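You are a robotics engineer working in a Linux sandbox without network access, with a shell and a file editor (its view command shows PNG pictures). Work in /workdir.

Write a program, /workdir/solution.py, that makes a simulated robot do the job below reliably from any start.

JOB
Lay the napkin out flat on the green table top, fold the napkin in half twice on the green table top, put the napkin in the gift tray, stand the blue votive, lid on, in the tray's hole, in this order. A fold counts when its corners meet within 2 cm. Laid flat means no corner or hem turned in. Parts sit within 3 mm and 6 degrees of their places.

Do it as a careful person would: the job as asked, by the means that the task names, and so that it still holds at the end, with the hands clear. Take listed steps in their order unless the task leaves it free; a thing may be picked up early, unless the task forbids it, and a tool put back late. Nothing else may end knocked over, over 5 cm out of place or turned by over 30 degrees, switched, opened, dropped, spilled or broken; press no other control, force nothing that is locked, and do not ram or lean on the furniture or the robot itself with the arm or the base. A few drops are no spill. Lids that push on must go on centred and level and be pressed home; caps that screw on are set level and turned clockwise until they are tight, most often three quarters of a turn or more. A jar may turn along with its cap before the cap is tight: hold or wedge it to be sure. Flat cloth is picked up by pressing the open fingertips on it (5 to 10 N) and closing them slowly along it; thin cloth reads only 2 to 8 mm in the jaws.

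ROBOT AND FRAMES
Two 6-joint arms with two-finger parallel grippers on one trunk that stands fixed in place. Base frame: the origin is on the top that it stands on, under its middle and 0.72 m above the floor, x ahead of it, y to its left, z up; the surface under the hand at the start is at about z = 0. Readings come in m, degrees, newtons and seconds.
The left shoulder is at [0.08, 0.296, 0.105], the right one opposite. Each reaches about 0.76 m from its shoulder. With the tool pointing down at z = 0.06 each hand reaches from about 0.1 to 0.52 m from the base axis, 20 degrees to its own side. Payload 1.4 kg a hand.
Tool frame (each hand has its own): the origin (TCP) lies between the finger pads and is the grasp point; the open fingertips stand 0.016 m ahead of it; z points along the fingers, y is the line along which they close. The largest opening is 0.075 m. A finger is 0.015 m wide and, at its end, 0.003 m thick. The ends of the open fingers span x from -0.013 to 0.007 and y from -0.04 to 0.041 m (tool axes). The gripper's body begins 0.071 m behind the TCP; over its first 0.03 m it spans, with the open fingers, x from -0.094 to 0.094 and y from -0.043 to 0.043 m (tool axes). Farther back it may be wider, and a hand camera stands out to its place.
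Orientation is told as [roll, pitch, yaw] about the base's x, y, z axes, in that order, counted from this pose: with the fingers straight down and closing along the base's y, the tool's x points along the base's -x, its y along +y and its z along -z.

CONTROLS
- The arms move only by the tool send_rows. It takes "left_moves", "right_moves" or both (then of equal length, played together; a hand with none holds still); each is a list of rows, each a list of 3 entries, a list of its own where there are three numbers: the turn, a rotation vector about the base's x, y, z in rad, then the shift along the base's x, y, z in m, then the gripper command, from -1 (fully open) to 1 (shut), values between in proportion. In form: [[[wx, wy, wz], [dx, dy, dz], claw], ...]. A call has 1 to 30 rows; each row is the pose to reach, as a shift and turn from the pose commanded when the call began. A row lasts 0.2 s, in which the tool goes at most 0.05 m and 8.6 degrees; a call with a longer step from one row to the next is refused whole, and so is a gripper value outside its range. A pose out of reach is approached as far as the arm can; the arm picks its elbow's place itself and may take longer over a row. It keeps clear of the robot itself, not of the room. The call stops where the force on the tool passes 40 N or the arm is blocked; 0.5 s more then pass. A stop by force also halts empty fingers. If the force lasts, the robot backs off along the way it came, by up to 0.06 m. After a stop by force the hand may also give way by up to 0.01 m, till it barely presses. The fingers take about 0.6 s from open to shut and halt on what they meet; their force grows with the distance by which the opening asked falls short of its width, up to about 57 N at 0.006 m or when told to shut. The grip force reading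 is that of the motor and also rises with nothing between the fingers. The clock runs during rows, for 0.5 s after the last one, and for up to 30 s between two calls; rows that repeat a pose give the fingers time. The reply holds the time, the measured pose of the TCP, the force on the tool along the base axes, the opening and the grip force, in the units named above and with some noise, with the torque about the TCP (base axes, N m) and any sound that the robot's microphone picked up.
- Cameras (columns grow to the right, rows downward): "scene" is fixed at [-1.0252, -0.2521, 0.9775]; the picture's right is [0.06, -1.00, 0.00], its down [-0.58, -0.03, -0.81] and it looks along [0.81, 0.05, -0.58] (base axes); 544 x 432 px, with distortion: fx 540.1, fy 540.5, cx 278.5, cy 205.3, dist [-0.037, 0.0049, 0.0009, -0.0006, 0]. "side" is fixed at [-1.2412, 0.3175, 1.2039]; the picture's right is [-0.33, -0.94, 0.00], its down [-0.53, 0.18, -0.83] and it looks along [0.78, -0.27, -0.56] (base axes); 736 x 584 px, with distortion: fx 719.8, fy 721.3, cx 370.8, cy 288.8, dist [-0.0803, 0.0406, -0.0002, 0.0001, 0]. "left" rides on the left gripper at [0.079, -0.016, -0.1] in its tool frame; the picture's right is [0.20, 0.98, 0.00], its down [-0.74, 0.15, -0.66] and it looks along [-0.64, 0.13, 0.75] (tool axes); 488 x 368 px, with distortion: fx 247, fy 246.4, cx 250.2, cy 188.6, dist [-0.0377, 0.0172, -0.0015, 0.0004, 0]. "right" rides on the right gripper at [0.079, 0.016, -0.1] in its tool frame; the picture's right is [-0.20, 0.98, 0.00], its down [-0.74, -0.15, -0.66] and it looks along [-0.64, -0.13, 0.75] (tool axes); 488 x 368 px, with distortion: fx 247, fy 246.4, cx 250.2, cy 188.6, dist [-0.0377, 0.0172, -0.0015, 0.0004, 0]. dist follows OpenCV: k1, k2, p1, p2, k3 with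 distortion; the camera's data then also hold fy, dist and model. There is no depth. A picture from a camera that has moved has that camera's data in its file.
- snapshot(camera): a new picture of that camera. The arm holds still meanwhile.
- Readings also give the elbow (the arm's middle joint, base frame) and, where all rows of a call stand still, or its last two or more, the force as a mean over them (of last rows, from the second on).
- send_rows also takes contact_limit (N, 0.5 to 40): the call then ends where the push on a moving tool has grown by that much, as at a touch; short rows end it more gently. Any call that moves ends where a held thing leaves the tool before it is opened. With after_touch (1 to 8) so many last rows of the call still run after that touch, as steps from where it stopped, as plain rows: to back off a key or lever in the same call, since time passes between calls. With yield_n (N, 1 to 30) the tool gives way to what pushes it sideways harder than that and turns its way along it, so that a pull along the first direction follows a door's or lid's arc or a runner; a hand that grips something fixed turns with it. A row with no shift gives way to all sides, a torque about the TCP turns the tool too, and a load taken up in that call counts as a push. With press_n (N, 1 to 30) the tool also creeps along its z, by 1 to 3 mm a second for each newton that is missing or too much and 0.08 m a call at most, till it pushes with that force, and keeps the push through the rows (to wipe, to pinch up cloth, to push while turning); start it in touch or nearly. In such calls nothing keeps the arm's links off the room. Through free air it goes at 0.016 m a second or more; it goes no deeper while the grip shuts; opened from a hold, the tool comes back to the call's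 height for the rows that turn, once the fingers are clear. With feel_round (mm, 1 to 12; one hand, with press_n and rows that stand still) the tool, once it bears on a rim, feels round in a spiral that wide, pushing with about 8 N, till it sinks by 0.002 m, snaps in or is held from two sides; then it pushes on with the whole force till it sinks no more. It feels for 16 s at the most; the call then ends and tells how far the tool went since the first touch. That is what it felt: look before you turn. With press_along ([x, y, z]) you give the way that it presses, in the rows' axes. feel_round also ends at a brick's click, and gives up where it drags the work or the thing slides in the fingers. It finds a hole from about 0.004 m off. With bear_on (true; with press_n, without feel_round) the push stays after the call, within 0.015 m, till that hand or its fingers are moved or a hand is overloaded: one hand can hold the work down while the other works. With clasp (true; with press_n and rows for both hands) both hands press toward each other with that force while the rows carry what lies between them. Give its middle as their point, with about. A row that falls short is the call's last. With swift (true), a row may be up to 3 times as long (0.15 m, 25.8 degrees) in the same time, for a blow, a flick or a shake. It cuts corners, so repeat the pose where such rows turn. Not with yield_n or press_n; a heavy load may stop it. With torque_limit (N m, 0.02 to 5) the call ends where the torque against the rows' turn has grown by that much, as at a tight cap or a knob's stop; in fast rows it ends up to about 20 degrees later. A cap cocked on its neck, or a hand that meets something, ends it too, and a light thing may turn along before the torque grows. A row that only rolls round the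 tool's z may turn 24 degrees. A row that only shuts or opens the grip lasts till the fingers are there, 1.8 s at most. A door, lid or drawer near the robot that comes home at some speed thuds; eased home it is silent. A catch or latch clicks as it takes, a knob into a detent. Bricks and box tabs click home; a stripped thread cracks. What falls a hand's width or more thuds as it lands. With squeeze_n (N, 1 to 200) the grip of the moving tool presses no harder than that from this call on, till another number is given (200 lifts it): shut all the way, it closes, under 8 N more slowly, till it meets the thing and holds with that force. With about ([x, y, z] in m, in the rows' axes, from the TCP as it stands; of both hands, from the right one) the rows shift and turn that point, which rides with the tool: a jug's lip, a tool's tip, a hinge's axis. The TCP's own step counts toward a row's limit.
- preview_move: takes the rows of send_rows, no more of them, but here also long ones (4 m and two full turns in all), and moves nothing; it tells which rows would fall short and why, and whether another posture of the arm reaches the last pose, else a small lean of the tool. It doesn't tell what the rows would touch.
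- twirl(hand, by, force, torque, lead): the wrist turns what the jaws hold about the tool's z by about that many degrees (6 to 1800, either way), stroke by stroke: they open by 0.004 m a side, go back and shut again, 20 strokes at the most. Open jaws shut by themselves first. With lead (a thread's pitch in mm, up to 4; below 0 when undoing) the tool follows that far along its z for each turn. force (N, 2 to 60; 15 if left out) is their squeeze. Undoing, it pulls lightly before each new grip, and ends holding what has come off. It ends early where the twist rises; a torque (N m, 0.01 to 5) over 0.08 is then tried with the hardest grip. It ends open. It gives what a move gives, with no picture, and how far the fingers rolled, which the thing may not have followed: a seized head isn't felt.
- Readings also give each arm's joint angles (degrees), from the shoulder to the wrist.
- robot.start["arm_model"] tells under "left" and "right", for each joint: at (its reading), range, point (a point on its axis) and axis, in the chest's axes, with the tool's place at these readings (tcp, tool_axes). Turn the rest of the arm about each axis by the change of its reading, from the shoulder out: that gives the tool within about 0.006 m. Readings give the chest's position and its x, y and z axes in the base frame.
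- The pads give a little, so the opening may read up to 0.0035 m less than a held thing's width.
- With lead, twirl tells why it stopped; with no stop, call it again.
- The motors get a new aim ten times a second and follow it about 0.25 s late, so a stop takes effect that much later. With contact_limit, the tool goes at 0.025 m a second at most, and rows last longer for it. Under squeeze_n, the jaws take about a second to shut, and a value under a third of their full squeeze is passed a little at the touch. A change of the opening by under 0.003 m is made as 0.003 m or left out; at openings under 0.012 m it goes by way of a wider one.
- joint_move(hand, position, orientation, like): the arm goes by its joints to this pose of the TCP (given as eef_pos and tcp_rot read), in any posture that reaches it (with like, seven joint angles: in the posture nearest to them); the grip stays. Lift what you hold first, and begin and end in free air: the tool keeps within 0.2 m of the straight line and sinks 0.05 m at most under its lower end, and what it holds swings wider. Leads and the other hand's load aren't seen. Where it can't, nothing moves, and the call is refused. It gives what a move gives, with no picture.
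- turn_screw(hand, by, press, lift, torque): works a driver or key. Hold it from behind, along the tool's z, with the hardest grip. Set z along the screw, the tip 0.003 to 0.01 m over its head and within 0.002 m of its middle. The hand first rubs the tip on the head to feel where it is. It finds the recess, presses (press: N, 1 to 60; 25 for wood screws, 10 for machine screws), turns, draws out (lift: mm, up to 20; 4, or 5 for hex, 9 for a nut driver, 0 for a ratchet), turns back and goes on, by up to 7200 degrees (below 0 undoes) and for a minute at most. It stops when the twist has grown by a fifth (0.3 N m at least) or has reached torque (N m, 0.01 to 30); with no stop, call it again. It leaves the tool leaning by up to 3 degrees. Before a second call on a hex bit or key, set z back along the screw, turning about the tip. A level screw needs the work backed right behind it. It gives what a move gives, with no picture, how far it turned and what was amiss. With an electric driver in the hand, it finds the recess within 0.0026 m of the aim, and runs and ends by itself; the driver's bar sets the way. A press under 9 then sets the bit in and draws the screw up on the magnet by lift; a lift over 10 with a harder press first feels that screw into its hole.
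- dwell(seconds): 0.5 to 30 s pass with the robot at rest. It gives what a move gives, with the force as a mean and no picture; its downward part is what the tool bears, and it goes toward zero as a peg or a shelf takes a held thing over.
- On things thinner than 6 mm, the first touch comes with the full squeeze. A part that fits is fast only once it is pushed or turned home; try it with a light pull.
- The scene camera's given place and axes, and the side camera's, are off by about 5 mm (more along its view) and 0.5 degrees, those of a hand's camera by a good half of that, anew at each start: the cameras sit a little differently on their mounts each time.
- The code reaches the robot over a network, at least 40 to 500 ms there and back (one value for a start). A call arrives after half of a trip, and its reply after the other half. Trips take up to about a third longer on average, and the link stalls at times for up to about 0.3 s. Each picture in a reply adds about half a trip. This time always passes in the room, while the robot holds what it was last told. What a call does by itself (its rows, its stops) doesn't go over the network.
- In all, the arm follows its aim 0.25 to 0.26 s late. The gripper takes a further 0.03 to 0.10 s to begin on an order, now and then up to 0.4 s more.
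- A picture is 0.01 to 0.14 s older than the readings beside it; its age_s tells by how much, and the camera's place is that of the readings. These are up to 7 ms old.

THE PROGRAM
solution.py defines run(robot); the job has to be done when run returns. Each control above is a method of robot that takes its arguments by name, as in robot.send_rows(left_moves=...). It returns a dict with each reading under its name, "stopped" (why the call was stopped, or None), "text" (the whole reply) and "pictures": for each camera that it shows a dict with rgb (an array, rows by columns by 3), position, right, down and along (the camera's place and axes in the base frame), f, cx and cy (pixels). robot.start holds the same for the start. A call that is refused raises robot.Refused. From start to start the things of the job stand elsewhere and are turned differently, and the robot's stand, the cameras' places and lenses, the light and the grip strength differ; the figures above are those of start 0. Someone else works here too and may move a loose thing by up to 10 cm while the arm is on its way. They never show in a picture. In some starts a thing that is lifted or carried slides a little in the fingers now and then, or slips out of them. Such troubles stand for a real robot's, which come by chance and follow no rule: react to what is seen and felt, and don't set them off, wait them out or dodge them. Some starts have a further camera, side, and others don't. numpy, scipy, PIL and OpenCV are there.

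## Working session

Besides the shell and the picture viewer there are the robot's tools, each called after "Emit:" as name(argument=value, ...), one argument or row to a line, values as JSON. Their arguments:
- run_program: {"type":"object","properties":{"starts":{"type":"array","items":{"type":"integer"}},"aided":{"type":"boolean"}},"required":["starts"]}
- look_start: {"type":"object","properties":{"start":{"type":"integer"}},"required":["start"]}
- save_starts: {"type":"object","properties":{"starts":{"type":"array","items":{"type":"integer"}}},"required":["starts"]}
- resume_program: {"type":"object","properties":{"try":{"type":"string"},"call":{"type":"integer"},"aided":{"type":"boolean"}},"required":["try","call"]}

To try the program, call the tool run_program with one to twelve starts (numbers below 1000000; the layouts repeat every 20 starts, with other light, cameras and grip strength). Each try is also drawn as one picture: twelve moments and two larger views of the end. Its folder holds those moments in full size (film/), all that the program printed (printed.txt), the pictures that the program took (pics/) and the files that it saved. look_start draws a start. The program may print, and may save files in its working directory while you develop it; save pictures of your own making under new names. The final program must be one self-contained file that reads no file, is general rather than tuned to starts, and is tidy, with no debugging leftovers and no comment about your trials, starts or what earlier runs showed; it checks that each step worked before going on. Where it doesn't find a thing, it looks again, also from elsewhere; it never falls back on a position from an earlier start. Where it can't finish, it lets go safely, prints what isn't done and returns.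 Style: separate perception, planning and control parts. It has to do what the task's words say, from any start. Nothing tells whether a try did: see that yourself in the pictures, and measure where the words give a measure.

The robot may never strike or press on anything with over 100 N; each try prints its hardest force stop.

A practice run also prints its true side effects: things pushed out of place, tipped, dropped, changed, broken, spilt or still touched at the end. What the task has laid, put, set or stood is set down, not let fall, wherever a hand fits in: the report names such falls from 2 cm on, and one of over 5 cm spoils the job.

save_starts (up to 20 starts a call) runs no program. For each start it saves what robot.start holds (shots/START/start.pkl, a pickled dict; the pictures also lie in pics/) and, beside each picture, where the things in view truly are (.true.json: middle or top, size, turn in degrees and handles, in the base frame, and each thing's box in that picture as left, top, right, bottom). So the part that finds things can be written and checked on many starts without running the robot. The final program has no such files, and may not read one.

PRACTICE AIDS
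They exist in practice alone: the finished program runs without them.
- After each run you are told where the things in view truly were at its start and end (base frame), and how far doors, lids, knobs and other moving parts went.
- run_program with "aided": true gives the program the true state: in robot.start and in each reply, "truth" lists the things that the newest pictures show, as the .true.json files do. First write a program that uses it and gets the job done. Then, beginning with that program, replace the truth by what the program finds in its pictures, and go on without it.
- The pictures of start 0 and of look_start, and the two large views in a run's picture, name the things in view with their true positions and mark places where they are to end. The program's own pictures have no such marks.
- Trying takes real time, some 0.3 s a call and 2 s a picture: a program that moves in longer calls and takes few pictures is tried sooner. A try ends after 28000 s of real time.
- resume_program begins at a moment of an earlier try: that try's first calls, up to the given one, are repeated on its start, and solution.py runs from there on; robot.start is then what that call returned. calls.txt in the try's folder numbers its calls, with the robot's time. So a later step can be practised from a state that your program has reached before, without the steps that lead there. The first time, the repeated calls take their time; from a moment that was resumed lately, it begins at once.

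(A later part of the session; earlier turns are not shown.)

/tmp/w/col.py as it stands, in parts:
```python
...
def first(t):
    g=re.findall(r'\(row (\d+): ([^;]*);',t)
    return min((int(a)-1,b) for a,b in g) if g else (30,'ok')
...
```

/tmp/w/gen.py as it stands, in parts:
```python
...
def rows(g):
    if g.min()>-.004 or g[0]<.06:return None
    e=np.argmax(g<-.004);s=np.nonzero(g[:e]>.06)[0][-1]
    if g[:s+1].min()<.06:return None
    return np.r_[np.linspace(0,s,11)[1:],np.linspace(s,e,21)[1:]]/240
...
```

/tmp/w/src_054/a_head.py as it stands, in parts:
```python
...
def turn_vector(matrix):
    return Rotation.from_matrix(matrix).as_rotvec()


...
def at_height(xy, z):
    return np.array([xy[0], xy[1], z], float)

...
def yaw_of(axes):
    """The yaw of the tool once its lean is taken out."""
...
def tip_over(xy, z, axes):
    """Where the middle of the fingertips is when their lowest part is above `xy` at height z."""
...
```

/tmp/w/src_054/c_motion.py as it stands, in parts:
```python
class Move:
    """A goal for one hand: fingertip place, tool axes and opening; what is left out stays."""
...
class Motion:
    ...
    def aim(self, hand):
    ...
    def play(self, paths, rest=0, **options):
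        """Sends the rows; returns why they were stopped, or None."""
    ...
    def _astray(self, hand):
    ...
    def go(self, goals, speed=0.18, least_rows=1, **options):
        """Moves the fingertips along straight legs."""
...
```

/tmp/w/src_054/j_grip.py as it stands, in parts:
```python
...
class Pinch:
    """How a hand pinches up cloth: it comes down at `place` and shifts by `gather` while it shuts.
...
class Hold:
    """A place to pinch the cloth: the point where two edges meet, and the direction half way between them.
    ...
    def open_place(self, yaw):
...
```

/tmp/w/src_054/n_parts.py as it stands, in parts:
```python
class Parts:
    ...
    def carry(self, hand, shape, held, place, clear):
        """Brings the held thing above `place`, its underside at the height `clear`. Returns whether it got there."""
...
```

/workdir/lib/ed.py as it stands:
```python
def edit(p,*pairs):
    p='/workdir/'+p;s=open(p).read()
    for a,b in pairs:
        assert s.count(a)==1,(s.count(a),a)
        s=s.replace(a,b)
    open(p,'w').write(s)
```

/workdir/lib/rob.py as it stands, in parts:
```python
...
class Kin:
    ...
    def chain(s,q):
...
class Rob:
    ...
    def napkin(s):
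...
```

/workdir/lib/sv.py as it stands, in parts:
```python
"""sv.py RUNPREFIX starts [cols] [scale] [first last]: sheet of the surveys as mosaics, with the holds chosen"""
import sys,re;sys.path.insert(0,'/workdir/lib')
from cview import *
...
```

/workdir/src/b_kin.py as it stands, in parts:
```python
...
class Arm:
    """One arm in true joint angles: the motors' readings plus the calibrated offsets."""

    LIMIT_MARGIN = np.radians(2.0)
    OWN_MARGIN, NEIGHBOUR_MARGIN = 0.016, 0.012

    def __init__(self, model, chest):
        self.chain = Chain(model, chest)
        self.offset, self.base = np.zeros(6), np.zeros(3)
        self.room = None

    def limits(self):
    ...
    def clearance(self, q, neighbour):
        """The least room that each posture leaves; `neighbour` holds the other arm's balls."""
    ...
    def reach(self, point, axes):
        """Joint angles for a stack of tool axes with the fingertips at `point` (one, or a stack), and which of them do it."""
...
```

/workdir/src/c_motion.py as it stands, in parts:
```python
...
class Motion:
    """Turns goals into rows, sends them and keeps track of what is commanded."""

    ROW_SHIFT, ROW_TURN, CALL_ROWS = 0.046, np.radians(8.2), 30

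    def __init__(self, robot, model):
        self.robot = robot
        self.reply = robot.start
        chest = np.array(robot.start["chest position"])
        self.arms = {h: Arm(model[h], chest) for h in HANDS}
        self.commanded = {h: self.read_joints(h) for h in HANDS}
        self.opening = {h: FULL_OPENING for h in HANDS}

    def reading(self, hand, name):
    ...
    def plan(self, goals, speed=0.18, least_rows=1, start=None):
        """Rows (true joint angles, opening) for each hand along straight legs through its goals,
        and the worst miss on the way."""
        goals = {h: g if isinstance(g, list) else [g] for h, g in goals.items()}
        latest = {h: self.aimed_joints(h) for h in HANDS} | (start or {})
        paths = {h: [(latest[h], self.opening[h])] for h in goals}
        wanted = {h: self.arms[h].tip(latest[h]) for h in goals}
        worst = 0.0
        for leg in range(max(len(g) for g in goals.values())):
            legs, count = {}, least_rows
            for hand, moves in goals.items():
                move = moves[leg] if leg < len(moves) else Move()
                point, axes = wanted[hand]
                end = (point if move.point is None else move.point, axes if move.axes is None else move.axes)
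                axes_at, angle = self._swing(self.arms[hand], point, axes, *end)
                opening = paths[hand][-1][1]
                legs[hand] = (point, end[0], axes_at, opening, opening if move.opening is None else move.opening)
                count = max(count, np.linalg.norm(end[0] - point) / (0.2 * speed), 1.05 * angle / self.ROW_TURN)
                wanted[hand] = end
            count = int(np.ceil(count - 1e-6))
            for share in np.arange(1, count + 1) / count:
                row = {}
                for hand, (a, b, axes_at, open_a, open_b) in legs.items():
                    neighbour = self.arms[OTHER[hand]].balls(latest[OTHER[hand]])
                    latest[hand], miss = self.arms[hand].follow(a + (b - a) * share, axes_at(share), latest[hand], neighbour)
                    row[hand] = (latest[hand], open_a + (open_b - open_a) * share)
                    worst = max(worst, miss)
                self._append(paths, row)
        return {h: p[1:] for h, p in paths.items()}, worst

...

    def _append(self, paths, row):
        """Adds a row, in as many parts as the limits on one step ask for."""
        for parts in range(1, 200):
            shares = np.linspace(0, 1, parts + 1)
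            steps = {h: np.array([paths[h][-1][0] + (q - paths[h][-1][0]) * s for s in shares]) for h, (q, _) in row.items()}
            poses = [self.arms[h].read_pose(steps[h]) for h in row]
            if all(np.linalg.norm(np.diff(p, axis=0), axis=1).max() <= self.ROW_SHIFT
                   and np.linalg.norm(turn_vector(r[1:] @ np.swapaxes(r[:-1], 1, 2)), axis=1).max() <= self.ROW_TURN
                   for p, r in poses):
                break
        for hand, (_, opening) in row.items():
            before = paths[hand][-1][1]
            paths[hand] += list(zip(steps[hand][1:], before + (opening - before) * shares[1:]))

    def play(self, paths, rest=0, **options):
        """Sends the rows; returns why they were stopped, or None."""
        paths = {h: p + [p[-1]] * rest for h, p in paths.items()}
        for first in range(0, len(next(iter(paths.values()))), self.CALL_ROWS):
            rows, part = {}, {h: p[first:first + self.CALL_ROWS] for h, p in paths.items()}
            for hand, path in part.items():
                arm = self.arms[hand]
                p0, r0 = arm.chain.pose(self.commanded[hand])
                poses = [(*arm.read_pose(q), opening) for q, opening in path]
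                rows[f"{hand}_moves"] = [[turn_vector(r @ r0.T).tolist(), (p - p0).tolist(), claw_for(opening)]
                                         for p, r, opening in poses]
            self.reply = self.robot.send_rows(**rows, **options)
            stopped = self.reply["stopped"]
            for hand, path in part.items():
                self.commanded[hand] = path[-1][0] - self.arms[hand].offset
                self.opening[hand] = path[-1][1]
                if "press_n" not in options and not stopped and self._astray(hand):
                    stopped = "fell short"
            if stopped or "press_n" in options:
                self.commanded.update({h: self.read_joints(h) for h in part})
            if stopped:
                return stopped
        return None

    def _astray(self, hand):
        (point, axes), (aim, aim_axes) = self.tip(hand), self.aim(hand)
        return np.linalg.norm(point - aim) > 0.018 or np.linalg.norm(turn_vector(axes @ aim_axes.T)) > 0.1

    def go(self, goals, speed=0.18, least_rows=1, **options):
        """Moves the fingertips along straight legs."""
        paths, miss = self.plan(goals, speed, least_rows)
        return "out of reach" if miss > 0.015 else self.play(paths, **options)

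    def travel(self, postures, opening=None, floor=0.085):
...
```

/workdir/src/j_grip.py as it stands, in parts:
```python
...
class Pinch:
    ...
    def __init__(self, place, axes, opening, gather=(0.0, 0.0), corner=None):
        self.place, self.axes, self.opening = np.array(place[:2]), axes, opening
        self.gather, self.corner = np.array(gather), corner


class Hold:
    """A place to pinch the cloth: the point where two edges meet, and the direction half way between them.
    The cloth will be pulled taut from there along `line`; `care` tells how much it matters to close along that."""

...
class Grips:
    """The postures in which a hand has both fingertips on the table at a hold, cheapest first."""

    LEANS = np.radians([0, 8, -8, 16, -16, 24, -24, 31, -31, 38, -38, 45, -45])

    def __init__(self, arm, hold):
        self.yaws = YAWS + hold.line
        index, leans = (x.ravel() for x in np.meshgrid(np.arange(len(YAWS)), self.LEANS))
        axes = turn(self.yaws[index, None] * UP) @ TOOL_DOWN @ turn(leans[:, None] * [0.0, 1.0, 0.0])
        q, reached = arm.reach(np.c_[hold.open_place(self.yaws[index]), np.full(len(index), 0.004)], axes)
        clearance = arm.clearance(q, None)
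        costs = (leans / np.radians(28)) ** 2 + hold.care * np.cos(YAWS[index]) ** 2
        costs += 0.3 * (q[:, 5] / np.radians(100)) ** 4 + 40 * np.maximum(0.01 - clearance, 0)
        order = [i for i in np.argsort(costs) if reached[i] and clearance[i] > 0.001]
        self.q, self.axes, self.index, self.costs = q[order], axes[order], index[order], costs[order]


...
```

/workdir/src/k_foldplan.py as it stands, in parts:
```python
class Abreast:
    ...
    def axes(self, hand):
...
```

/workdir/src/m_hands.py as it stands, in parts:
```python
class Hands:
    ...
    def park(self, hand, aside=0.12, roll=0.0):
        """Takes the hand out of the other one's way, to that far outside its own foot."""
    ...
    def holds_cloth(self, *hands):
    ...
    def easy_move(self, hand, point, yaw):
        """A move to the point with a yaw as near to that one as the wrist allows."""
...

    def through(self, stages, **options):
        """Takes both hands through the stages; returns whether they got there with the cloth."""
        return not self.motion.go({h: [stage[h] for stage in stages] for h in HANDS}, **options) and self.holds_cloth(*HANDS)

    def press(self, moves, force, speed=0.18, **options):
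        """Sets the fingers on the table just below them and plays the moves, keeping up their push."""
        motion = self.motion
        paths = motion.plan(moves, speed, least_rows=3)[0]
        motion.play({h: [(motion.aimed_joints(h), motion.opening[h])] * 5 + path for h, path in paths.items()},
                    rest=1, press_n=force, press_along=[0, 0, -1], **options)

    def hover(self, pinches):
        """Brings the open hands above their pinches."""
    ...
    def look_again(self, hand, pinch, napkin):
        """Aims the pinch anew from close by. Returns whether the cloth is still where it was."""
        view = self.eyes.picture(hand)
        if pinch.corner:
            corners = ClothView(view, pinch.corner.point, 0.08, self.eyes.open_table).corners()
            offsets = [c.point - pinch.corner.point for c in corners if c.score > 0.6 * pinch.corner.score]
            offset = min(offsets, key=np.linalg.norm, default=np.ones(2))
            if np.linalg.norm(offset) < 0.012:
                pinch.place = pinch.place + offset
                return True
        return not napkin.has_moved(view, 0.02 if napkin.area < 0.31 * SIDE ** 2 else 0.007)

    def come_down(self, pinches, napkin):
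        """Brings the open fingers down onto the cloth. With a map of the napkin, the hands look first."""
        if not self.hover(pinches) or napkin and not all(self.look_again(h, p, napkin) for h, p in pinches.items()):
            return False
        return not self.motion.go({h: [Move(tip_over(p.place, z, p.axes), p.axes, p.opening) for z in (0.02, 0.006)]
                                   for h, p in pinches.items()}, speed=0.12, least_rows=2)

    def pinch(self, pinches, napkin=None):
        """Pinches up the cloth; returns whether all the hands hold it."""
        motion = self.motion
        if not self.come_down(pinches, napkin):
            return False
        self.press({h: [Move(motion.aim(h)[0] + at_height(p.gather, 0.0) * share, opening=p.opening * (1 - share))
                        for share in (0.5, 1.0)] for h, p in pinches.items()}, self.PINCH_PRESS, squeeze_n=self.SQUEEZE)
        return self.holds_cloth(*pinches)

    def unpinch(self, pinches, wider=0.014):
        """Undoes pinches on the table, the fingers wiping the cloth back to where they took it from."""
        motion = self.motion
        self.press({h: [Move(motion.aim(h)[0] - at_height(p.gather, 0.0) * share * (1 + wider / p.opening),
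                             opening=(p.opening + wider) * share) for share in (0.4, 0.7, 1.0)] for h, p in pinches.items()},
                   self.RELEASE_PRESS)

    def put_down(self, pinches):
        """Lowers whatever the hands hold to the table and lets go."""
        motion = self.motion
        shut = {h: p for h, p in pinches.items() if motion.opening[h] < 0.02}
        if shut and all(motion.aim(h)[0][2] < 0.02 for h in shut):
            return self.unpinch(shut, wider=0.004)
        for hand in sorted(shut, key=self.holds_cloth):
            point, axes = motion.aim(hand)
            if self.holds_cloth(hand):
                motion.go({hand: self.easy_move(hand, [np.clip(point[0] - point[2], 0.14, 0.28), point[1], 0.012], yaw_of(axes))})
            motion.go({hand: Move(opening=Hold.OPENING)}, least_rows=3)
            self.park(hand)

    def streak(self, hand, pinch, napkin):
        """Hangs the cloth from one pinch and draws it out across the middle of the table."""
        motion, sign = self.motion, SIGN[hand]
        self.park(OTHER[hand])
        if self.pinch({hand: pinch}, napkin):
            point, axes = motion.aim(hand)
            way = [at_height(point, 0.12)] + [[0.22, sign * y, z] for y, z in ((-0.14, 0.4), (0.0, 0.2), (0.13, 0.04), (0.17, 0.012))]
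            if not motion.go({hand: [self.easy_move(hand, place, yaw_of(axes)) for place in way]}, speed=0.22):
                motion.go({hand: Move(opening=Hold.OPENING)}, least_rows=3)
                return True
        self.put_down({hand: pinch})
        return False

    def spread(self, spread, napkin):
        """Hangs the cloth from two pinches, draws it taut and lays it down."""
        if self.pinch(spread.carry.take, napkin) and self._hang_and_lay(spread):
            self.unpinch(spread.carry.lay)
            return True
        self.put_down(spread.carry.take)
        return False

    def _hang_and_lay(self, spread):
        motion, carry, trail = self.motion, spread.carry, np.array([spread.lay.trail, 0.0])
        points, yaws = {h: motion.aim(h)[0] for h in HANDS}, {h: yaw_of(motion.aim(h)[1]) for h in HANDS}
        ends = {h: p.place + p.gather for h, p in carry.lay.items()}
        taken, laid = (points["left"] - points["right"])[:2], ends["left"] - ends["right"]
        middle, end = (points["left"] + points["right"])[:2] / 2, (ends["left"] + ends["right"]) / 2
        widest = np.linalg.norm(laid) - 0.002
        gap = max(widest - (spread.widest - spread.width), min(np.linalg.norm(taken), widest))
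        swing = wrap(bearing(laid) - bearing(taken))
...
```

```bash
cd /workdir && cp -r src /tmp/w/src_056
cat > /tmp/w/chain.py <<'E'
import numpy as np
def sim(rows,damp=1.0,L=.28,tau=.08,n=20,mu=.7,trace=False):
    dt=.002;l=L/n;rows=np.array(rows,float);P=np.c_[np.full(n+1,rows[0,0]),rows[0,1]-l*np.arange(n+1)];V=np.zeros_like(P)
    a=rows[0].copy();b=rows[0].copy();T=.2*(len(rows)-1)+.7;out=[];touch=None
    for k in range(int(T/dt)):
        t=k*dt;aim=np.array([np.interp(t,.2*np.arange(len(rows)),rows[:,i]) for i in(0,1)])
        a+=(aim-a)*dt/tau;b+=(a-b)*dt/tau
        V[:,1]-=9.81*dt;V*=1-damp*dt;Q=P+V*dt;N=np.zeros(n+1)
        for it in range(30):
            Q[0]=b
            for s in(0,1):
                d=Q[s+1::2]-Q[s:-1:2];r=np.linalg.norm(d,axis=1,keepdims=True);c=.5*d*(1-l/r);Q[s:-1:2]+=c;Q[s+1::2]-=c
            pen=np.maximum(-Q[:,1],0);N+=pen;Q[:,1]+=pen;Q[:,0]=np.minimum(Q[:,0],.446)
        Q[0]=b;dx=Q[:,0]-P[:,0];Q[:,0]-=np.clip(dx,-mu*N,mu*N)
        V=(Q-P)/dt;P=Q
        if touch is None and P[-1,1]<1e-4:touch=(round(t,2),P[-1,0].round(3),'vx',V[-1,0].round(2),'ang',np.degrees(np.arctan2(P[-1,0]-P[-4,0],P[-4,1]-P[-1,1])).round())
        if k%50==0:out.append((round(t,1),*b.round(3),*P[-1].round(3)))
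    if trace:print(*out,sep='\n')
    return touch,'end',P[-1,0].round(3),'max',P[:,0].max().round(3)
def line(a,b,n):return [tuple(np.array(a)+(np.array(b)-a)*(i+1)/n) for i in range(n)]
if __name__=='__main__':
  V={'now':[(.368,.295)]+line((.368,.295),(.314,.262),2)+line((.314,.262),(.2,.14),5),
   'A':[(.16,.31),(.25,.31),(.34,.31),(.335,.265)]+line((.335,.265),(.2,.14),5),
   'B':[(.16,.31),(.25,.31),(.34,.30),(.32,.24)]+line((.32,.24),(.2,.13),4),
   'C':[(.22,.31),(.35,.31),(.345,.27),(.31,.22)]+line((.31,.22),(.2,.13),4),
   'D':[(.24,.31),(.36,.31),(.34,.25)]+line((.34,.25),(.2,.13),4),
   'E':[(.24,.31),(.36,.31),(.36,.26)]+line((.36,.26),(.2,.13),4),
   'F':[(.3,.31),(.25,.31),(.2,.31),(.28,.31),(.36,.31),(.34,.25)]+line((.34,.25),(.2,.13),4),
   }
  for k,r in V.items():
    for damp in(.5,3):print(k,damp,*sim(r,damp))
E
time python /tmp/w/chain.py
```

```text
now 0.5 (0.34, np.float64(0.367), 'vx', np.float64(-0.05), 'ang', np.float64(8.0)) end 0.354 max 0.354
now 3 (0.34, np.float64(0.367), 'vx', np.float64(-0.01), 'ang', np.float64(6.0)) end 0.363 max 0.363
A 0.5 (0.85, np.float64(0.435), 'vx', np.float64(0.0), 'ang', np.float64(27.0)) end 0.331 max 0.331
A 3 (0.69, np.float64(0.355), 'vx', np.float64(0.48), 'ang', np.float64(-1.0)) end 0.359 max 0.373
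B 0.5 (0.61, np.float64(0.359), 'vx', np.float64(0.64), 'ang', np.float64(4.0)) end 0.344 max 0.358
B 3 (0.61, np.float64(0.298), 'vx', np.float64(0.38), 'ang', np.float64(-12.0)) end 0.335 max 0.363
C 0.5 (0.5, np.float64(0.352), 'vx', np.float64(0.51), 'ang', np.float64(-10.0)) end 0.39 max 0.39
C 3 (0.51, np.float64(0.316), 'vx', np.float64(0.33), 'ang', np.float64(-21.0)) end 0.348 max 0.376
D 0.5 (0.47, np.float64(0.323), 'vx', np.float64(0.07), 'ang', np.float64(-32.0)) end 0.368 max 0.382
D 3 (0.48, np.float64(0.299), 'vx', np.float64(0.0), 'ang', np.float64(-34.0)) end 0.327 max 0.369
E 0.5 (0.48, np.float64(0.34), 'vx', np.float64(0.86), 'ang', np.float64(-22.0)) end 0.364 max 0.378
E 3 (0.49, np.float64(0.315), 'vx', np.float64(0.66), 'ang', np.float64(-26.0)) end 0.35 max 0.378
F 0.5 (1.17, np.float64(0.443), 'vx', np.float64(0.0), 'ang', np.float64(4.0)) end 0.355 max 0.355
F 3 (1.04, np.float64(0.328), 'vx', np.float64(0.69), 'ang', np.float64(-12.0)) end 0.353 max 0.381
real	0m9.961s
user	0m10.008s
sys	0m0.028s
```

```bash
cd /workdir && cat > /tmp/w/chain2.py <<'E'
import numpy as np,itertools
def sim(R,damp,tau,L,n=16,mu=.7):
    B=len(R);dt=.002;l=(L/n)[:,None,None];P=np.stack([np.repeat(R[:,0,:1],n+1,1),R[:,0,1:]-l[:,0]*np.arange(n+1)],-1);V=np.zeros_like(P)
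    a=R[:,0].copy();b=a.copy();T=.2*(R.shape[1]-1)+.7;vx=np.full(B,np.nan);ang=vx.copy()
    for k in range(int(T/dt)):
        u=min(k*dt/.2,R.shape[1]-1.001);i=int(u);aim=R[:,i]+(R[:,i+1]-R[:,i])*(u-i)
        a+=(aim-a)*dt/tau[:,None];b+=(a-b)*dt/tau[:,None]
        V[...,1]-=9.81*dt;V*=1-damp[:,None,None]*dt;Q=P+V*dt;N=np.zeros((B,n+1))
        for it in range(16):
            Q[:,0]=b
            for s in(0,1):
                d=Q[:,s+1::2]-Q[:,s:-1:2];r=np.linalg.norm(d,axis=2,keepdims=True);c=.5*d*(1-l/r);Q[:,s:-1:2]+=c;Q[:,s+1::2]-=c
            pen=np.maximum(-Q[...,1],0);N+=pen;Q[...,1]+=pen;Q[...,0]=np.minimum(Q[...,0],np.where((Q[...,1]>.19)&(Q[...,1]<.23),.388,.446))
        Q[:,0]=b;Q[...,0]-=np.clip(Q[...,0]-P[...,0],-mu*N,mu*N);V=(Q-P)/dt;P=Q
        new=np.isnan(vx)&(P[:,-1,1]<1e-4);vx[new]=V[new,-1,0];ang[new]=np.degrees(np.arctan2(P[:,-1,0]-P[:,-3,0],P[:,-3,1]-P[:,-1,1]))[new]
    return P[:,-1,0],P[...,0].max(1)-P[:,-1,0],vx,ang
def line(a,b,n):return [tuple(np.array(a)+(np.array(b)-a)*(i+1)/n) for i in range(n)]
V=list(itertools.product((.06,.09,.12,.16),(1,2),(0,1,2),(.34,.36),(.0,.03),(.26,.24)));rows=[]
for d,k,w,x1,back,z2 in V:
    r=[(x1-d,.31)]+line((x1-d,.31),(x1,.31),k)+[(x1,.305)]*w+[(x1-back,z2)]+line((x1-back,z2),(.2,.13),4);rows.append(r+r[-1:]*(10-len(r)))
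C=list(itertools.product((.5,2),(.05,.11),(.265,.285)));R=np.repeat(np.array(rows),len(C),0);c=np.tile(np.array(C),(len(V),1))
e,f,vx,ang=(x.reshape(len(V),-1) for x in sim(R,*c.T));sc=(np.minimum(e,.41)-3*f).mean(1)+.0003*np.minimum(ang,10).mean(1)
for i in np.argsort(-sc)[:14]:print(V[i],round(sc[i],3),(1000*e[i]).round(),(1000*f[i]).round().max(),ang[i].round())
E
time python /tmp/w/chain2.py
```

```text
(0.16, 2, 1, 0.36, 0.0, 0.24) 0.4 [376. 413. 372. 415. 392. 411. 395. 418.] 0.0 [40. 13. 23. 10. 24. 12. 16. 21.]
(0.12, 2, 1, 0.36, 0.0, 0.24) 0.398 [383. 416. 385. 417. 387. 410. 395. 380.] 0.0 [27. 16. 16. 21. 23. 31. 13. 16.]
(0.12, 1, 1, 0.36, 0.0, 0.24) 0.397 [382. 414. 373. 416. 390. 412. 395. 388.] 0.0 [19.  1. 12. 19.  8. 28. 15. 24.]
(0.16, 1, 1, 0.36, 0.0, 0.24) 0.397 [381. 412. 358. 405. 391. 411. 394. 417.] 0.0 [14.  7. 22. -5. 11.  4. 16. 30.]
(0.09, 2, 1, 0.36, 0.0, 0.24) 0.394 [390. 412. 389. 409. 388. 375. 388. 381.] 0.0 [21. 30. 12. 17. 19. 21. 10. 12.]
(0.09, 2, 1, 0.36, 0.0, 0.26) 0.393 [371. 410. 369. 403. 387. 411. 377. 394.] 0.0 [ 9. 26.  8. 14.  9. 22.  7. 11.]
(0.09, 1, 1, 0.36, 0.0, 0.24) 0.392 [388. 411. 387. 416. 388. 411. 395. 381.] 18.0 [11. 10. 14. 26. 28. 45. 12. 17.]
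(0.09, 1, 1, 0.36, 0.0, 0.26) 0.391 [361. 404. 362. 402. 381. 416. 384. 402.] 0.0 [ 9.  6.  8. 19.  9. 35.  7. 17.]
(0.12, 1, 1, 0.34, 0.0, 0.24) 0.39 [377. 413. 361. 404. 384. 414. 384. 369.] 0.0 [ 4. 21. 14. 29. 28. 50. 15. 24.]
(0.12, 2, 1, 0.34, 0.0, 0.24) 0.39 [366. 407. 365. 401. 391. 415. 375. 382.] 0.0 [23. 24. 16. 21. 23. 31. 12. 16.]
(0.12, 2, 1, 0.36, 0.0, 0.26) 0.389 [359. 393. 361. 399. 385. 415. 380. 404.] 0.0 [15. 21. 10. 17. 10. 27.  9. 14.]
(0.16, 1, 1, 0.34, 0.0, 0.24) 0.389 [363. 409. 340. 398. 389. 415. 380. 406.] 0.0 [16.  0. 18.  5. 35. 50. 17. 30.]
(0.12, 1, 1, 0.36, 0.0, 0.26) 0.386 [355. 398. 345. 394. 377. 416. 380. 411.] 0.0 [15. 13. 11.  8.  4. 13.  9. 20.]
(0.06, 2, 1, 0.36, 0.0, 0.26) 0.386 [379. 405. 369. 392. 381. 395. 372. 381.] 0.0 [ 6. 19.  5. 10.  6. 15.  5.  8.]
real	0m24.044s
user	0m23.967s
sys	0m0.164s
```

```bash
cd /workdir && cat > /tmp/w/e1.py <<'E'
import sys;sys.path.insert(0,'/workdir/lib')
from ed import edit
edit('src/c_motion.py',
('''    ROW_SHIFT, ROW_TURN, CALL_ROWS = 0.046, np.radians(8.2), 30
''','''    ROW_SHIFT, ROW_TURN, CALL_ROWS = 0.046, np.radians(8.2), 30
    SWIFT = 0.25        # above this speed, rows are three times as long
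'''),
('''        """Rows (true joint angles, opening) for each hand along straight legs through its goals,
        and the worst miss on the way."""''','''        """Rows (true joint angles, opening) for each hand along straight legs through its goals,
        and the worst miss on the way. The speed may be given for each leg."""'''),
('''        for leg in range(max(len(g) for g in goals.values())):
            legs, count = {}, least_rows
''','''        for leg, pace in enumerate(np.broadcast_to(speed, max(len(g) for g in goals.values()))):
            legs, count, stride = {}, least_rows, 3 if pace > self.SWIFT else 1
'''),
('(0.2 * speed), 1.05 * angle / self.ROW_TURN)','(0.2 * pace), 1.05 * angle / (stride * self.ROW_TURN))'),
('''                self._append(paths, row)
        return {h''','''                self._append(paths, row, stride)
        return {h'''),
('def _append(self, paths, row):','def _append(self, paths, row, stride=1):'),
('axis=1).max() <= self.ROW_SHIFT','axis=1).max() <= stride * self.ROW_SHIFT'),
('axis=1).max() <= self.ROW_TURN','axis=1).max() <= stride * self.ROW_TURN'),
('''    def play(self, paths, rest=0, **options):
        """Sends the rows; returns why they were stopped, or None."""''','''    def play(self, paths, rest=0, slack=0.018, **options):
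        """Sends the rows; returns why they were stopped, or None. The tools may end `slack` off their aims."""'''),
('''                if "press_n" not in options and not stopped and self._astray(hand):
                    stopped = "fell short"
            if stopped or "press_n" in options:
''','''                if "press_n" not in options and not stopped and self._astray(hand) > slack:
                    stopped = "fell short"
            if self.reply["stopped"] or "press_n" in options or "out of reach" in self.reply["text"]:
'''),
('''        return np.linalg.norm(point - aim) > 0.018 or np.linalg.norm(turn_vector(axes @ aim_axes.T)) > 0.1
''','''        return max(np.linalg.norm(point - aim), 0.18 * np.linalg.norm(turn_vector(axes @ aim_axes.T)))
'''),
('''        return "out of reach" if miss > 0.015 else self.play(paths, **options)
''','''        if np.max(speed) > self.SWIFT:
            options["swift"] = True
        return "out of reach" if miss > options.get("slack", 0.015) else self.play(paths, **options)
'''))
edit('src/b_kin.py',
('LIMIT_MARGIN = np.radians(2.0)','LIMIT_MARGIN = np.radians([2.0, 2.0, 2.0, 4.5, 2.0, 2.0])'))
edit('src/j_grip.py',
('''        self.gather, self.corner = np.array(gather), corner
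''','''        self.gather, self.corner = np.array(gather), corner

    def bolder(self):
        """The same pinch, wider and farther into the cloth."""
        return Pinch(self.place + 0.3 * self.gather, self.axes, self.opening + 0.007, self.gather)
'''),
('''        order = [i for i in np.argsort(costs) if reached[i] and clearance[i] > 0.001]
''','''        reached &= np.linalg.norm(places - 0.06 * axes[:, :2, 2] - arm.chain.foot, axis=1) > self.OFF_FOOT
        order = [i for i in np.argsort(costs) if reached[i] and clearance[i] > 0.001]
'''),
('''        q, reached = arm.reach(np.c_[hold.open_place(self.yaws[index]), np.full(len(index), 0.004)], axes)
''','''        places = hold.open_place(self.yaws[index])
        q, reached = arm.reach(np.c_[places, np.full(len(index), 0.004)], axes)
'''),
('''38, -38, 45, -45])
''','''38, -38, 45, -45])
    OFF_FOOT = 0.163
'''))
s=open('src/m_hands.py').read()
a=s.index('    def through(');b=s.index('    def press(')
s=s[:a]+'''    def through(self, stages, **options):
        """Takes both hands through the stages; returns whether they got there with the cloth."""
        return (not self.motion.go({h: [stage[h] for stage in stages] for h in HANDS}, slack=0.06, **options)
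                and self.holds_cloth(*HANDS))

'''+s[b:]
a=s.index('    def come_down(');b=s.index('    def unpinch(')
s=s[:a]+'''    def come_down(self, pinches, napkin):
        """Brings the open fingers down onto the cloth. With a map of the napkin, the hands look first."""
        if not self.hover(pinches) or napkin and not all(self.look_again(h, p, napkin) for h, p in pinches.items()):
            return False
        return self.touch_down(pinches)

    def touch_down(self, pinches):
        return not self.motion.go({h: [Move(tip_over(p.place, z, p.axes), p.axes, p.opening) for z in (0.02, 0.006)]
                                   for h, p in pinches.items()}, speed=0.12, least_rows=2)

    def pinch(self, pinches, napkin=None):
        """Pinches up the cloth; returns whether all the hands hold it. A hand that comes up empty tries again."""
        motion = self.motion
        down = self.come_down(pinches, napkin)
        for tries_left in (2, 1, 0):
            if not down:
                break
            self.press({h: [Move(motion.aim(h)[0] + at_height(p.gather, 0.0) * share, opening=p.opening * (1 - share))
                            for share in (0.5, 1.0)] for h, p in pinches.items()}, self.PINCH_PRESS, squeeze_n=self.SQUEEZE)
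            pinches = {h: p.bolder() for h, p in pinches.items() if not self.holds_cloth(h)}
            if not pinches:
                return True
            if tries_left:
                motion.go({h: Move(motion.aim(h)[0] + UP * 0.018, opening=0.02) for h in pinches}, least_rows=3)
                down = self.touch_down(pinches)
        return False

'''+s[b:]
a=s.index('    def put_down(');b=s.index('    def _hang_and_lay(')
s=s[:a]+'''    def put_down(self, pinches):
        """Lowers whatever the hands hold to the table and lets go."""
        motion = self.motion
        shut = {h: p for h, p in pinches.items() if motion.opening[h] < 0.02}
        aims = {h: motion.aim(h) for h in shut}
        if any(point[2] > 0.02 for point, _ in aims.values()):
            middle = np.mean([point for point, _ in aims.values()], axis=0)
            shift = np.array([np.clip(middle[0] - middle[2], 0.14, 0.28) - middle[0], 0.0])
            motion.go({h: self.easy_move(h, at_height(point[:2] + shift, 0.012), yaw_of(axes)) for h, (point, axes) in aims.items()},
                      slack=0.06)
            motion.go({h: Move(opening=Hold.OPENING) for h in shut}, least_rows=3)
        elif shut:
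            self.unpinch(shut, wider=0.004)

    def draw_out(self, hand):
        """Hangs the cloth from the one hand that holds it, draws it across the middle of the table and lets go."""
        motion, (point, axes) = self.motion, self.motion.aim(hand)
        way = [at_height(point, max(point[2], 0.12))]
        way += [[0.22, SIGN[hand] * y, z] for y, z in ((-0.14, 0.4), (0.0, 0.2), (0.13, 0.04), (0.17, 0.012))]
        if motion.go({hand: [self.easy_move(hand, place, yaw_of(axes)) for place in way]}, speed=0.22, slack=0.06):
            return False
        return not motion.go({hand: Move(opening=Hold.OPENING)}, least_rows=3)

    def streak(self, hand, pinch, napkin):
        """Draws the cloth out from one pinch."""
        self.park(OTHER[hand])
        done = self.pinch({hand: pinch}, napkin) and self.draw_out(hand)
        self.put_down({hand: pinch})
        return done

    def spread(self, spread, napkin):
        """Hangs the cloth from two pinches, draws it taut and lays it down. If a hand loses it, the other draws it out."""
        if self.pinch(spread.carry.take, napkin):
            if self._hang_and_lay(spread):
                self.unpinch(spread.carry.lay)
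                return True
            for hand in HANDS:
                if self.holds_cloth(hand) and not self.holds_cloth(OTHER[hand]) and self.motion.aim(hand)[0][2] > 0.06:
                    self.park(OTHER[hand])
                    self.draw_out(hand)
        self.put_down(spread.carry.take)
        return False

'''+s[b:]
s=s.replace("0.02 if napkin.area < 0.31 * SIDE ** 2 else 0.007","0.018 if napkin.area < 0.8 * SIDE ** 2 else 0.007")
open('src/m_hands.py','w').write(s)
E
python /tmp/w/e1.py && cat src/k_foldplan.py && cat src/h_eyes.py src/e_viewplan.py
```

```text
class Abreast:
    """Both hands on a line through `centre`, the left one ahead in the direction `line`, each closing across it.
    They lean `apart` (left, right), and `tilt` (left, right) makes the fingers point to the right of the line.
    With their cameras turned `inward`, hands that differ in tilt can be close together without leaning apart."""

    def __init__(self, centre, line, z, apart=0.0, tilt=0.0, inward=False):
        self.centre, self.line, self.z, self.inward = np.array(centre), line, z, inward
        self.apart, self.tilt = (dict(zip(HANDS, np.radians(np.broadcast_to(x, 2)))) for x in (apart, tilt))

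    def axes(self, hand):
        along = at_height(heading(self.line), 0.0)
        yaw = self.line - np.pi * ((hand == "left") != self.inward)
        return turn(-self.tilt[hand] * along) @ turn(SIGN[hand] * self.apart[hand] * np.cross(UP, along)) @ tool_axes(yaw)

    def move(self, hand, gap):
        return Move(at_height(self.centre + SIGN[hand] * gap / 2 * heading(self.line), self.z), self.axes(hand))


class Fold:
    """A fold made from the middle: both hands pinch the cloth on the line of the fold and lift it till its two halves
    hang side by side (`lift`), then draw it down onto the table (`lay`). The half on the trailing side ends on top."""

    def __init__(self, places, openings, apart, inward=False):
        self.centre, self.line = (places["left"] + places["right"]) / 2, bearing(places["left"] - places["right"])
        self.inward = inward
        stand = Abreast(self.centre, self.line, 0.0, apart, 0.0, inward)
        self.pinches = {h: Pinch(places[h], stand.axes(h), opening) for h, opening in zip(HANDS, openings)}
        self.lift, self.lay, self.trail = [], [], 0.0

    def landing(self, end, trail, heights, apart, tilts):
        """The stages from where the cloth hangs free to where the fold lies at `end`."""
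        self.trail = trail
        return [Abreast(end + run * heading(trail), trail + np.pi / 2, z, lean, tilt, self.inward)
                for run, z, lean, tilt in zip((0.17, 0.137, 0.022, 0.0), heights, apart, tilts)]


def first_fold(corners):
    """For the flat napkin with these corners. The strip is laid with its open side away from the robot."""
    places = {}
    for hand, near, far in (("right", *corners[:2]), ("left", *corners[:1:-1])):
        hidden = SIDE - np.linalg.norm(near - far)       # in ripples, most of them in the near half
        places[hand] = far + unit(near - far) * (SIDE / 2 - 0.003 - 0.25 * hidden)
    across = unit(places["left"] - places["right"])
    fold = Fold({h: places[h] - SIGN[h] * 0.018 * across for h in HANDS}, (0.036, 0.036), 14)
    top, *fold.lay = fold.landing(np.array([0.143, 0.0]), 0.0, (0.16, 0.125, 0.025, 0.012), (14, 14, 7, 4), (30, 26, 3, -2))
    fold.lift = [Abreast(fold.centre, fold.line, 0.1, 14), Abreast([0.26, 0.0], (fold.line + top.line) / 2, 0.165, 14, 17), top]
    return fold


def second_fold(corners):
    """For the strip with these corners. The right hand takes its open side, and the fold is laid toward the right."""
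    near, far = corners[::3].mean(0), corners[1:3].mean(0)
    across = unit(near - far)
    along = -left_of(across)
    places = {"right": far + 0.025 * across + 0.001 * along, "left": near - 0.016 * across + 0.001 * along}
    fold = Fold(places, (0.044, 0.054), (0, -4), inward=True)
    top, *fold.lay = fold.landing(np.array([0.187, -0.11]), np.radians(86), (0.17, 0.125, 0.027, 0.014), [0] * 4,
                                  ((-8, 32), (-5, 35), (0, 40), (0, 42)))
    fold.lift = [Abreast(fold.centre, fold.line, 0.09, (0, -2), (-3, 37), True), top]
    return fold


class Delivery:
    """The folded napkin's way into the tray. One hand draws it by the side that faces the tray, low enough for the
    rest to trail: first by pressing on it (`slide`), till the wrist can keep its turn all the way, then in a pinch."""

    OPENING, INSET, OFF_MIDDLE = 0.06, 0.014, 0.012

    def __init__(self, arm, corners, tray):
        self.arm = arm
        middles = (corners + np.roll(corners, -1, 0)) / 2
        side = int(np.argmax(middles @ (tray.place[:2] - corners.mean(0))))
        along = unit(corners[(side + 1) % 4] - corners[side])
        ahead, away = -left_of(along), along * np.sign(along[0])
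        self.yaw, self.start = bearing(ahead), middles[side] - self.INSET * ahead
        gather = away * self.OPENING / 2
        self.pinch = Pinch(self.start + self.OFF_MIDDLE * away - gather, tool_axes(self.yaw), self.OPENING, gather)
        self.slide = None
        if abs(wrap(self.yaw - arm.facing(self.pinch.place))) > np.radians(112):
            way = self._way(tray)
            self.slide = Pinch(self.start, tool_axes(self.yaw + np.pi), self.OPENING)
            self.slide_end = Move(at_height(arm.chain.foot + [0.19, 0.0] - 0.025 * way, 0.0), tool_axes(bearing(-way)))

    def _way(self, tray):
        """The direction in which the napkin goes into the tray."""
        return tray.axes[:2, 0] * np.sign(tray.axes[:2, 0] @ heading(self.yaw))

    def _move(self, xy, z, way):
        outreach = np.linalg.norm(xy - self.arm.chain.foot)
        return Move(at_height(xy, z), tool_axes(bearing(way), way * 2.4 * max(outreach - 0.4, 0.0)))

    def _end(self, tray):
        way = self._way(tray)
        return tray.at(BED_MIDDLE)[:2] + 0.071 * way + self.OFF_MIDDLE * left_of(way) * np.sign(left_of(way)[0]), way

    def approach(self, tray):
        """Along the table to just before the tray."""
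        end, way = self._end(tray)
        first = self.pinch.place + self.pinch.gather + 0.025 * heading(self.yaw)
        return [self._move(first, 0.03, heading(self.yaw)), self._move(end - 0.36 * way + [0.02, 0.0], 0.05, way)]

    def entry(self, tray):
        """Over the rim and down into the compartment."""
        end, way = self._end(tray)
        return [self._move(end - run * way, z, way) for run, z in ((0.278, 0.08), (0.118, 0.08), (0.038, 0.045), (0.0, 0.016))]
class Eyes:
    """Takes pictures and hands them on with true camera poses, colours and the robot masked out."""

    def __init__(self, motion, start):
        self.motion = motion
        self.tints = {}
        self.scene = self._prepare("scene", start["pictures"]["scene"])
        extent = table_extent(self.scene, self.scene.colours)
        self.room = Room(extent[1] - 0.02, [arm.chain.foot for arm in motion.arms.values()])
        self.cameras = {}
        for hand, arm in motion.arms.items():
            arm.room = self.room
            self.cameras[hand] = HandCamera(View(start["pictures"][hand]), *arm.chain.pose(motion.read_joints(hand)))
        self.calibration = Calibration(motion.arms, self.cameras, extent)
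        for hand in HANDS:
            self._prepare(hand, start["pictures"][hand])

    def _prepare(self, camera, picture):
        view, motion = View(picture), self.motion
        if camera in HANDS:
            opening = float(motion.reading(camera, "opening"))
            view.free = self.cameras[camera].free_pixels(opening)
        view.colours = Colours(view, self.tints.get(camera, self.tints.get("scene")))
        self.tints[camera] = view.colours.tint
        if camera in HANDS:
            q = self.calibration.joints_of(camera, motion.read_joints(camera), view)
            self.calibration.add_picture(camera, q, opening, view, view.colours)
            if len(self.calibration.sightings) > 2:
                self.room.table_back = self.calibration.extent[1]
        for hand, arm in motion.arms.items():
            seen = arm.chain.ball_link < (3 if hand == camera else 6)
            view.cover_balls(arm.chain.state(motion.joints(hand), arm.base)[4][seen], arm.chain.ball_radius[seen])
        return view

    def picture(self, camera):
        return self._prepare(camera, self.motion.robot.snapshot(camera=camera)["pictures"][camera])

    def look(self, targets, **wishes):
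        """Takes each hand to where it sees its targets well, and returns their views."""
        motion = self.motion
        postures = {h: motion.aimed_joints(h) for h in HANDS}
        for hand, points in targets.items():
            neighbour = motion.arms[OTHER[hand]].balls(postures[OTHER[hand]])
            postures[hand] = best_lookout(motion.arms[hand], self.cameras[hand], points, motion.joints(hand), neighbour, **wishes)
        motion.travel({h: postures[h] for h in targets}, FULL_OPENING)
        return [self.picture(h) for h in targets]

    def open_table(self, points, eye):
        """Which points lie on the table, and are not hidden from `eye` by the mast or the arms' feet."""
        x, y = points[..., 0], points[..., 1]
        x0, x1, y0, y1 = self.calibration.extent
        free = (x > x0 + 0.005) & (x < x1 - 0.005) & (y > y0 + 0.005) & (y < y1 - 0.005)
        for arm in self.motion.arms.values():
            free &= (np.abs(x - arm.chain.foot[0]) > 0.039) | (np.abs(y - arm.chain.foot[1]) > 0.104)
        for z in (0.0, 0.02, 0.04):
            shadow = eye[:2] * z / (z - eye[2])
            free &= np.hypot(x - shadow[0], y - shadow[1]) > (Room.MAST_FOOT_RADIUS + 0.003) * eye[2] / (eye[2] - z)
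        return free
def disc_points(centre, radius, z=0.0):
    ring = [np.asarray(centre[:2]) + r * heading(a) for r, n in ((radius, 12), (radius / 2, 6))
            for a in np.linspace(0, 2 * np.pi, n, endpoint=False)]
    return np.array([at_height(p, z) for p in ring + [centre]])


def best_lookout(arm, camera, targets, q_now, neighbour, lowest=0.10, sharp=900.0):
    """Joint angles from which the hand's camera sees most of `targets`, large and from above.
    `neighbour` holds the other arm's balls, which may also block the sight;
    `sharp` is the resolution in pixels a metre beyond which nothing is gained."""
    chain, view = arm.chain, camera.model
    free = camera.free_pixels(FULL_OPENING, margin=9).astype(np.uint8)
    free[[0, -1]], free[:, [0, -1]] = 0, 0
    room = cv2.distanceTransform(free, cv2.DIST_L2, 3) - cv2.distanceTransform(1 - free, cv2.DIST_L2, 3)
    mount_place, mount_axes = camera.mount()

    def worth(q):
        position, axes = chain.pose(q)
        position = position + arm.base
        place = position + axes @ mount_place
        sight = targets - place[:, None]
        pixels = view.pixels(sight @ axes @ mount_axes.T)
        index = np.clip(np.rint(pixels).astype(int), 0, view.size - 1)
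        inside = room[index[..., 1], index[..., 0]] - np.abs(pixels - index).sum(-1)
        distance = np.linalg.norm(sight, axis=2)
        steep = np.clip(-sight[..., 2] / distance, 0, 1)
        quality = np.minimum(view.lens[0, 0] * steep / distance / sharp, 1.0) ** 0.6 * steep
        reach = np.einsum("nbk,ntk->nbt", neighbour - place[:, None], sight / distance[..., None])
        aside = np.sum((neighbour - place[:, None]) ** 2, -1)[..., None] - reach ** 2
        blocked = np.any((aside < chain.ball_radius[:, None] ** 2) & (reach > 0) & (reach < distance[:, None]), axis=1)
        value = np.mean(quality * ~blocked * np.clip(inside / 14, 0, 1) + 0.001 * np.minimum(inside, 0).clip(-200), 1)
        low = np.minimum((position + axes @ TIP)[:, 2] - 0.04 * np.abs(axes[:, 2, 1]), place[:, 2] - 0.03)
        tight = np.maximum.reduce([0.015 - arm.clearance(q, neighbour), lowest - low,
                                   0.1 * (axes[:, 2, 2] + 0.45), np.zeros(len(q))])
        return value - 20 * tight - 0.02 * np.abs(q - q_now).max(1)

    random = np.random.default_rng(0)
    low, high = arm.limits()
    low, high = low + 0.03, high - 0.03
    middle = arm.guess(targets.mean(0)) + np.radians([0, -10, -15, 0, 0, 0])
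    pool = np.clip(middle + random.normal(size=(2500, 6)) * np.radians([30, 25, 25, 20, 25, 70]), low, high)
    for spread in (14, 9, 6, 4, 2.5, 1.5):
        best = pool[np.argsort(-worth(pool))[:16]]
        scatter = random.normal(size=(480, 6)) * np.radians(spread) * [0.7, 0.7, 0.7, 1, 1, 2]
        pool = np.vstack([best, np.clip(np.repeat(best, 30, 0) + scatter, low, high)])
    return pool[np.argmax(worth(pool))]
```

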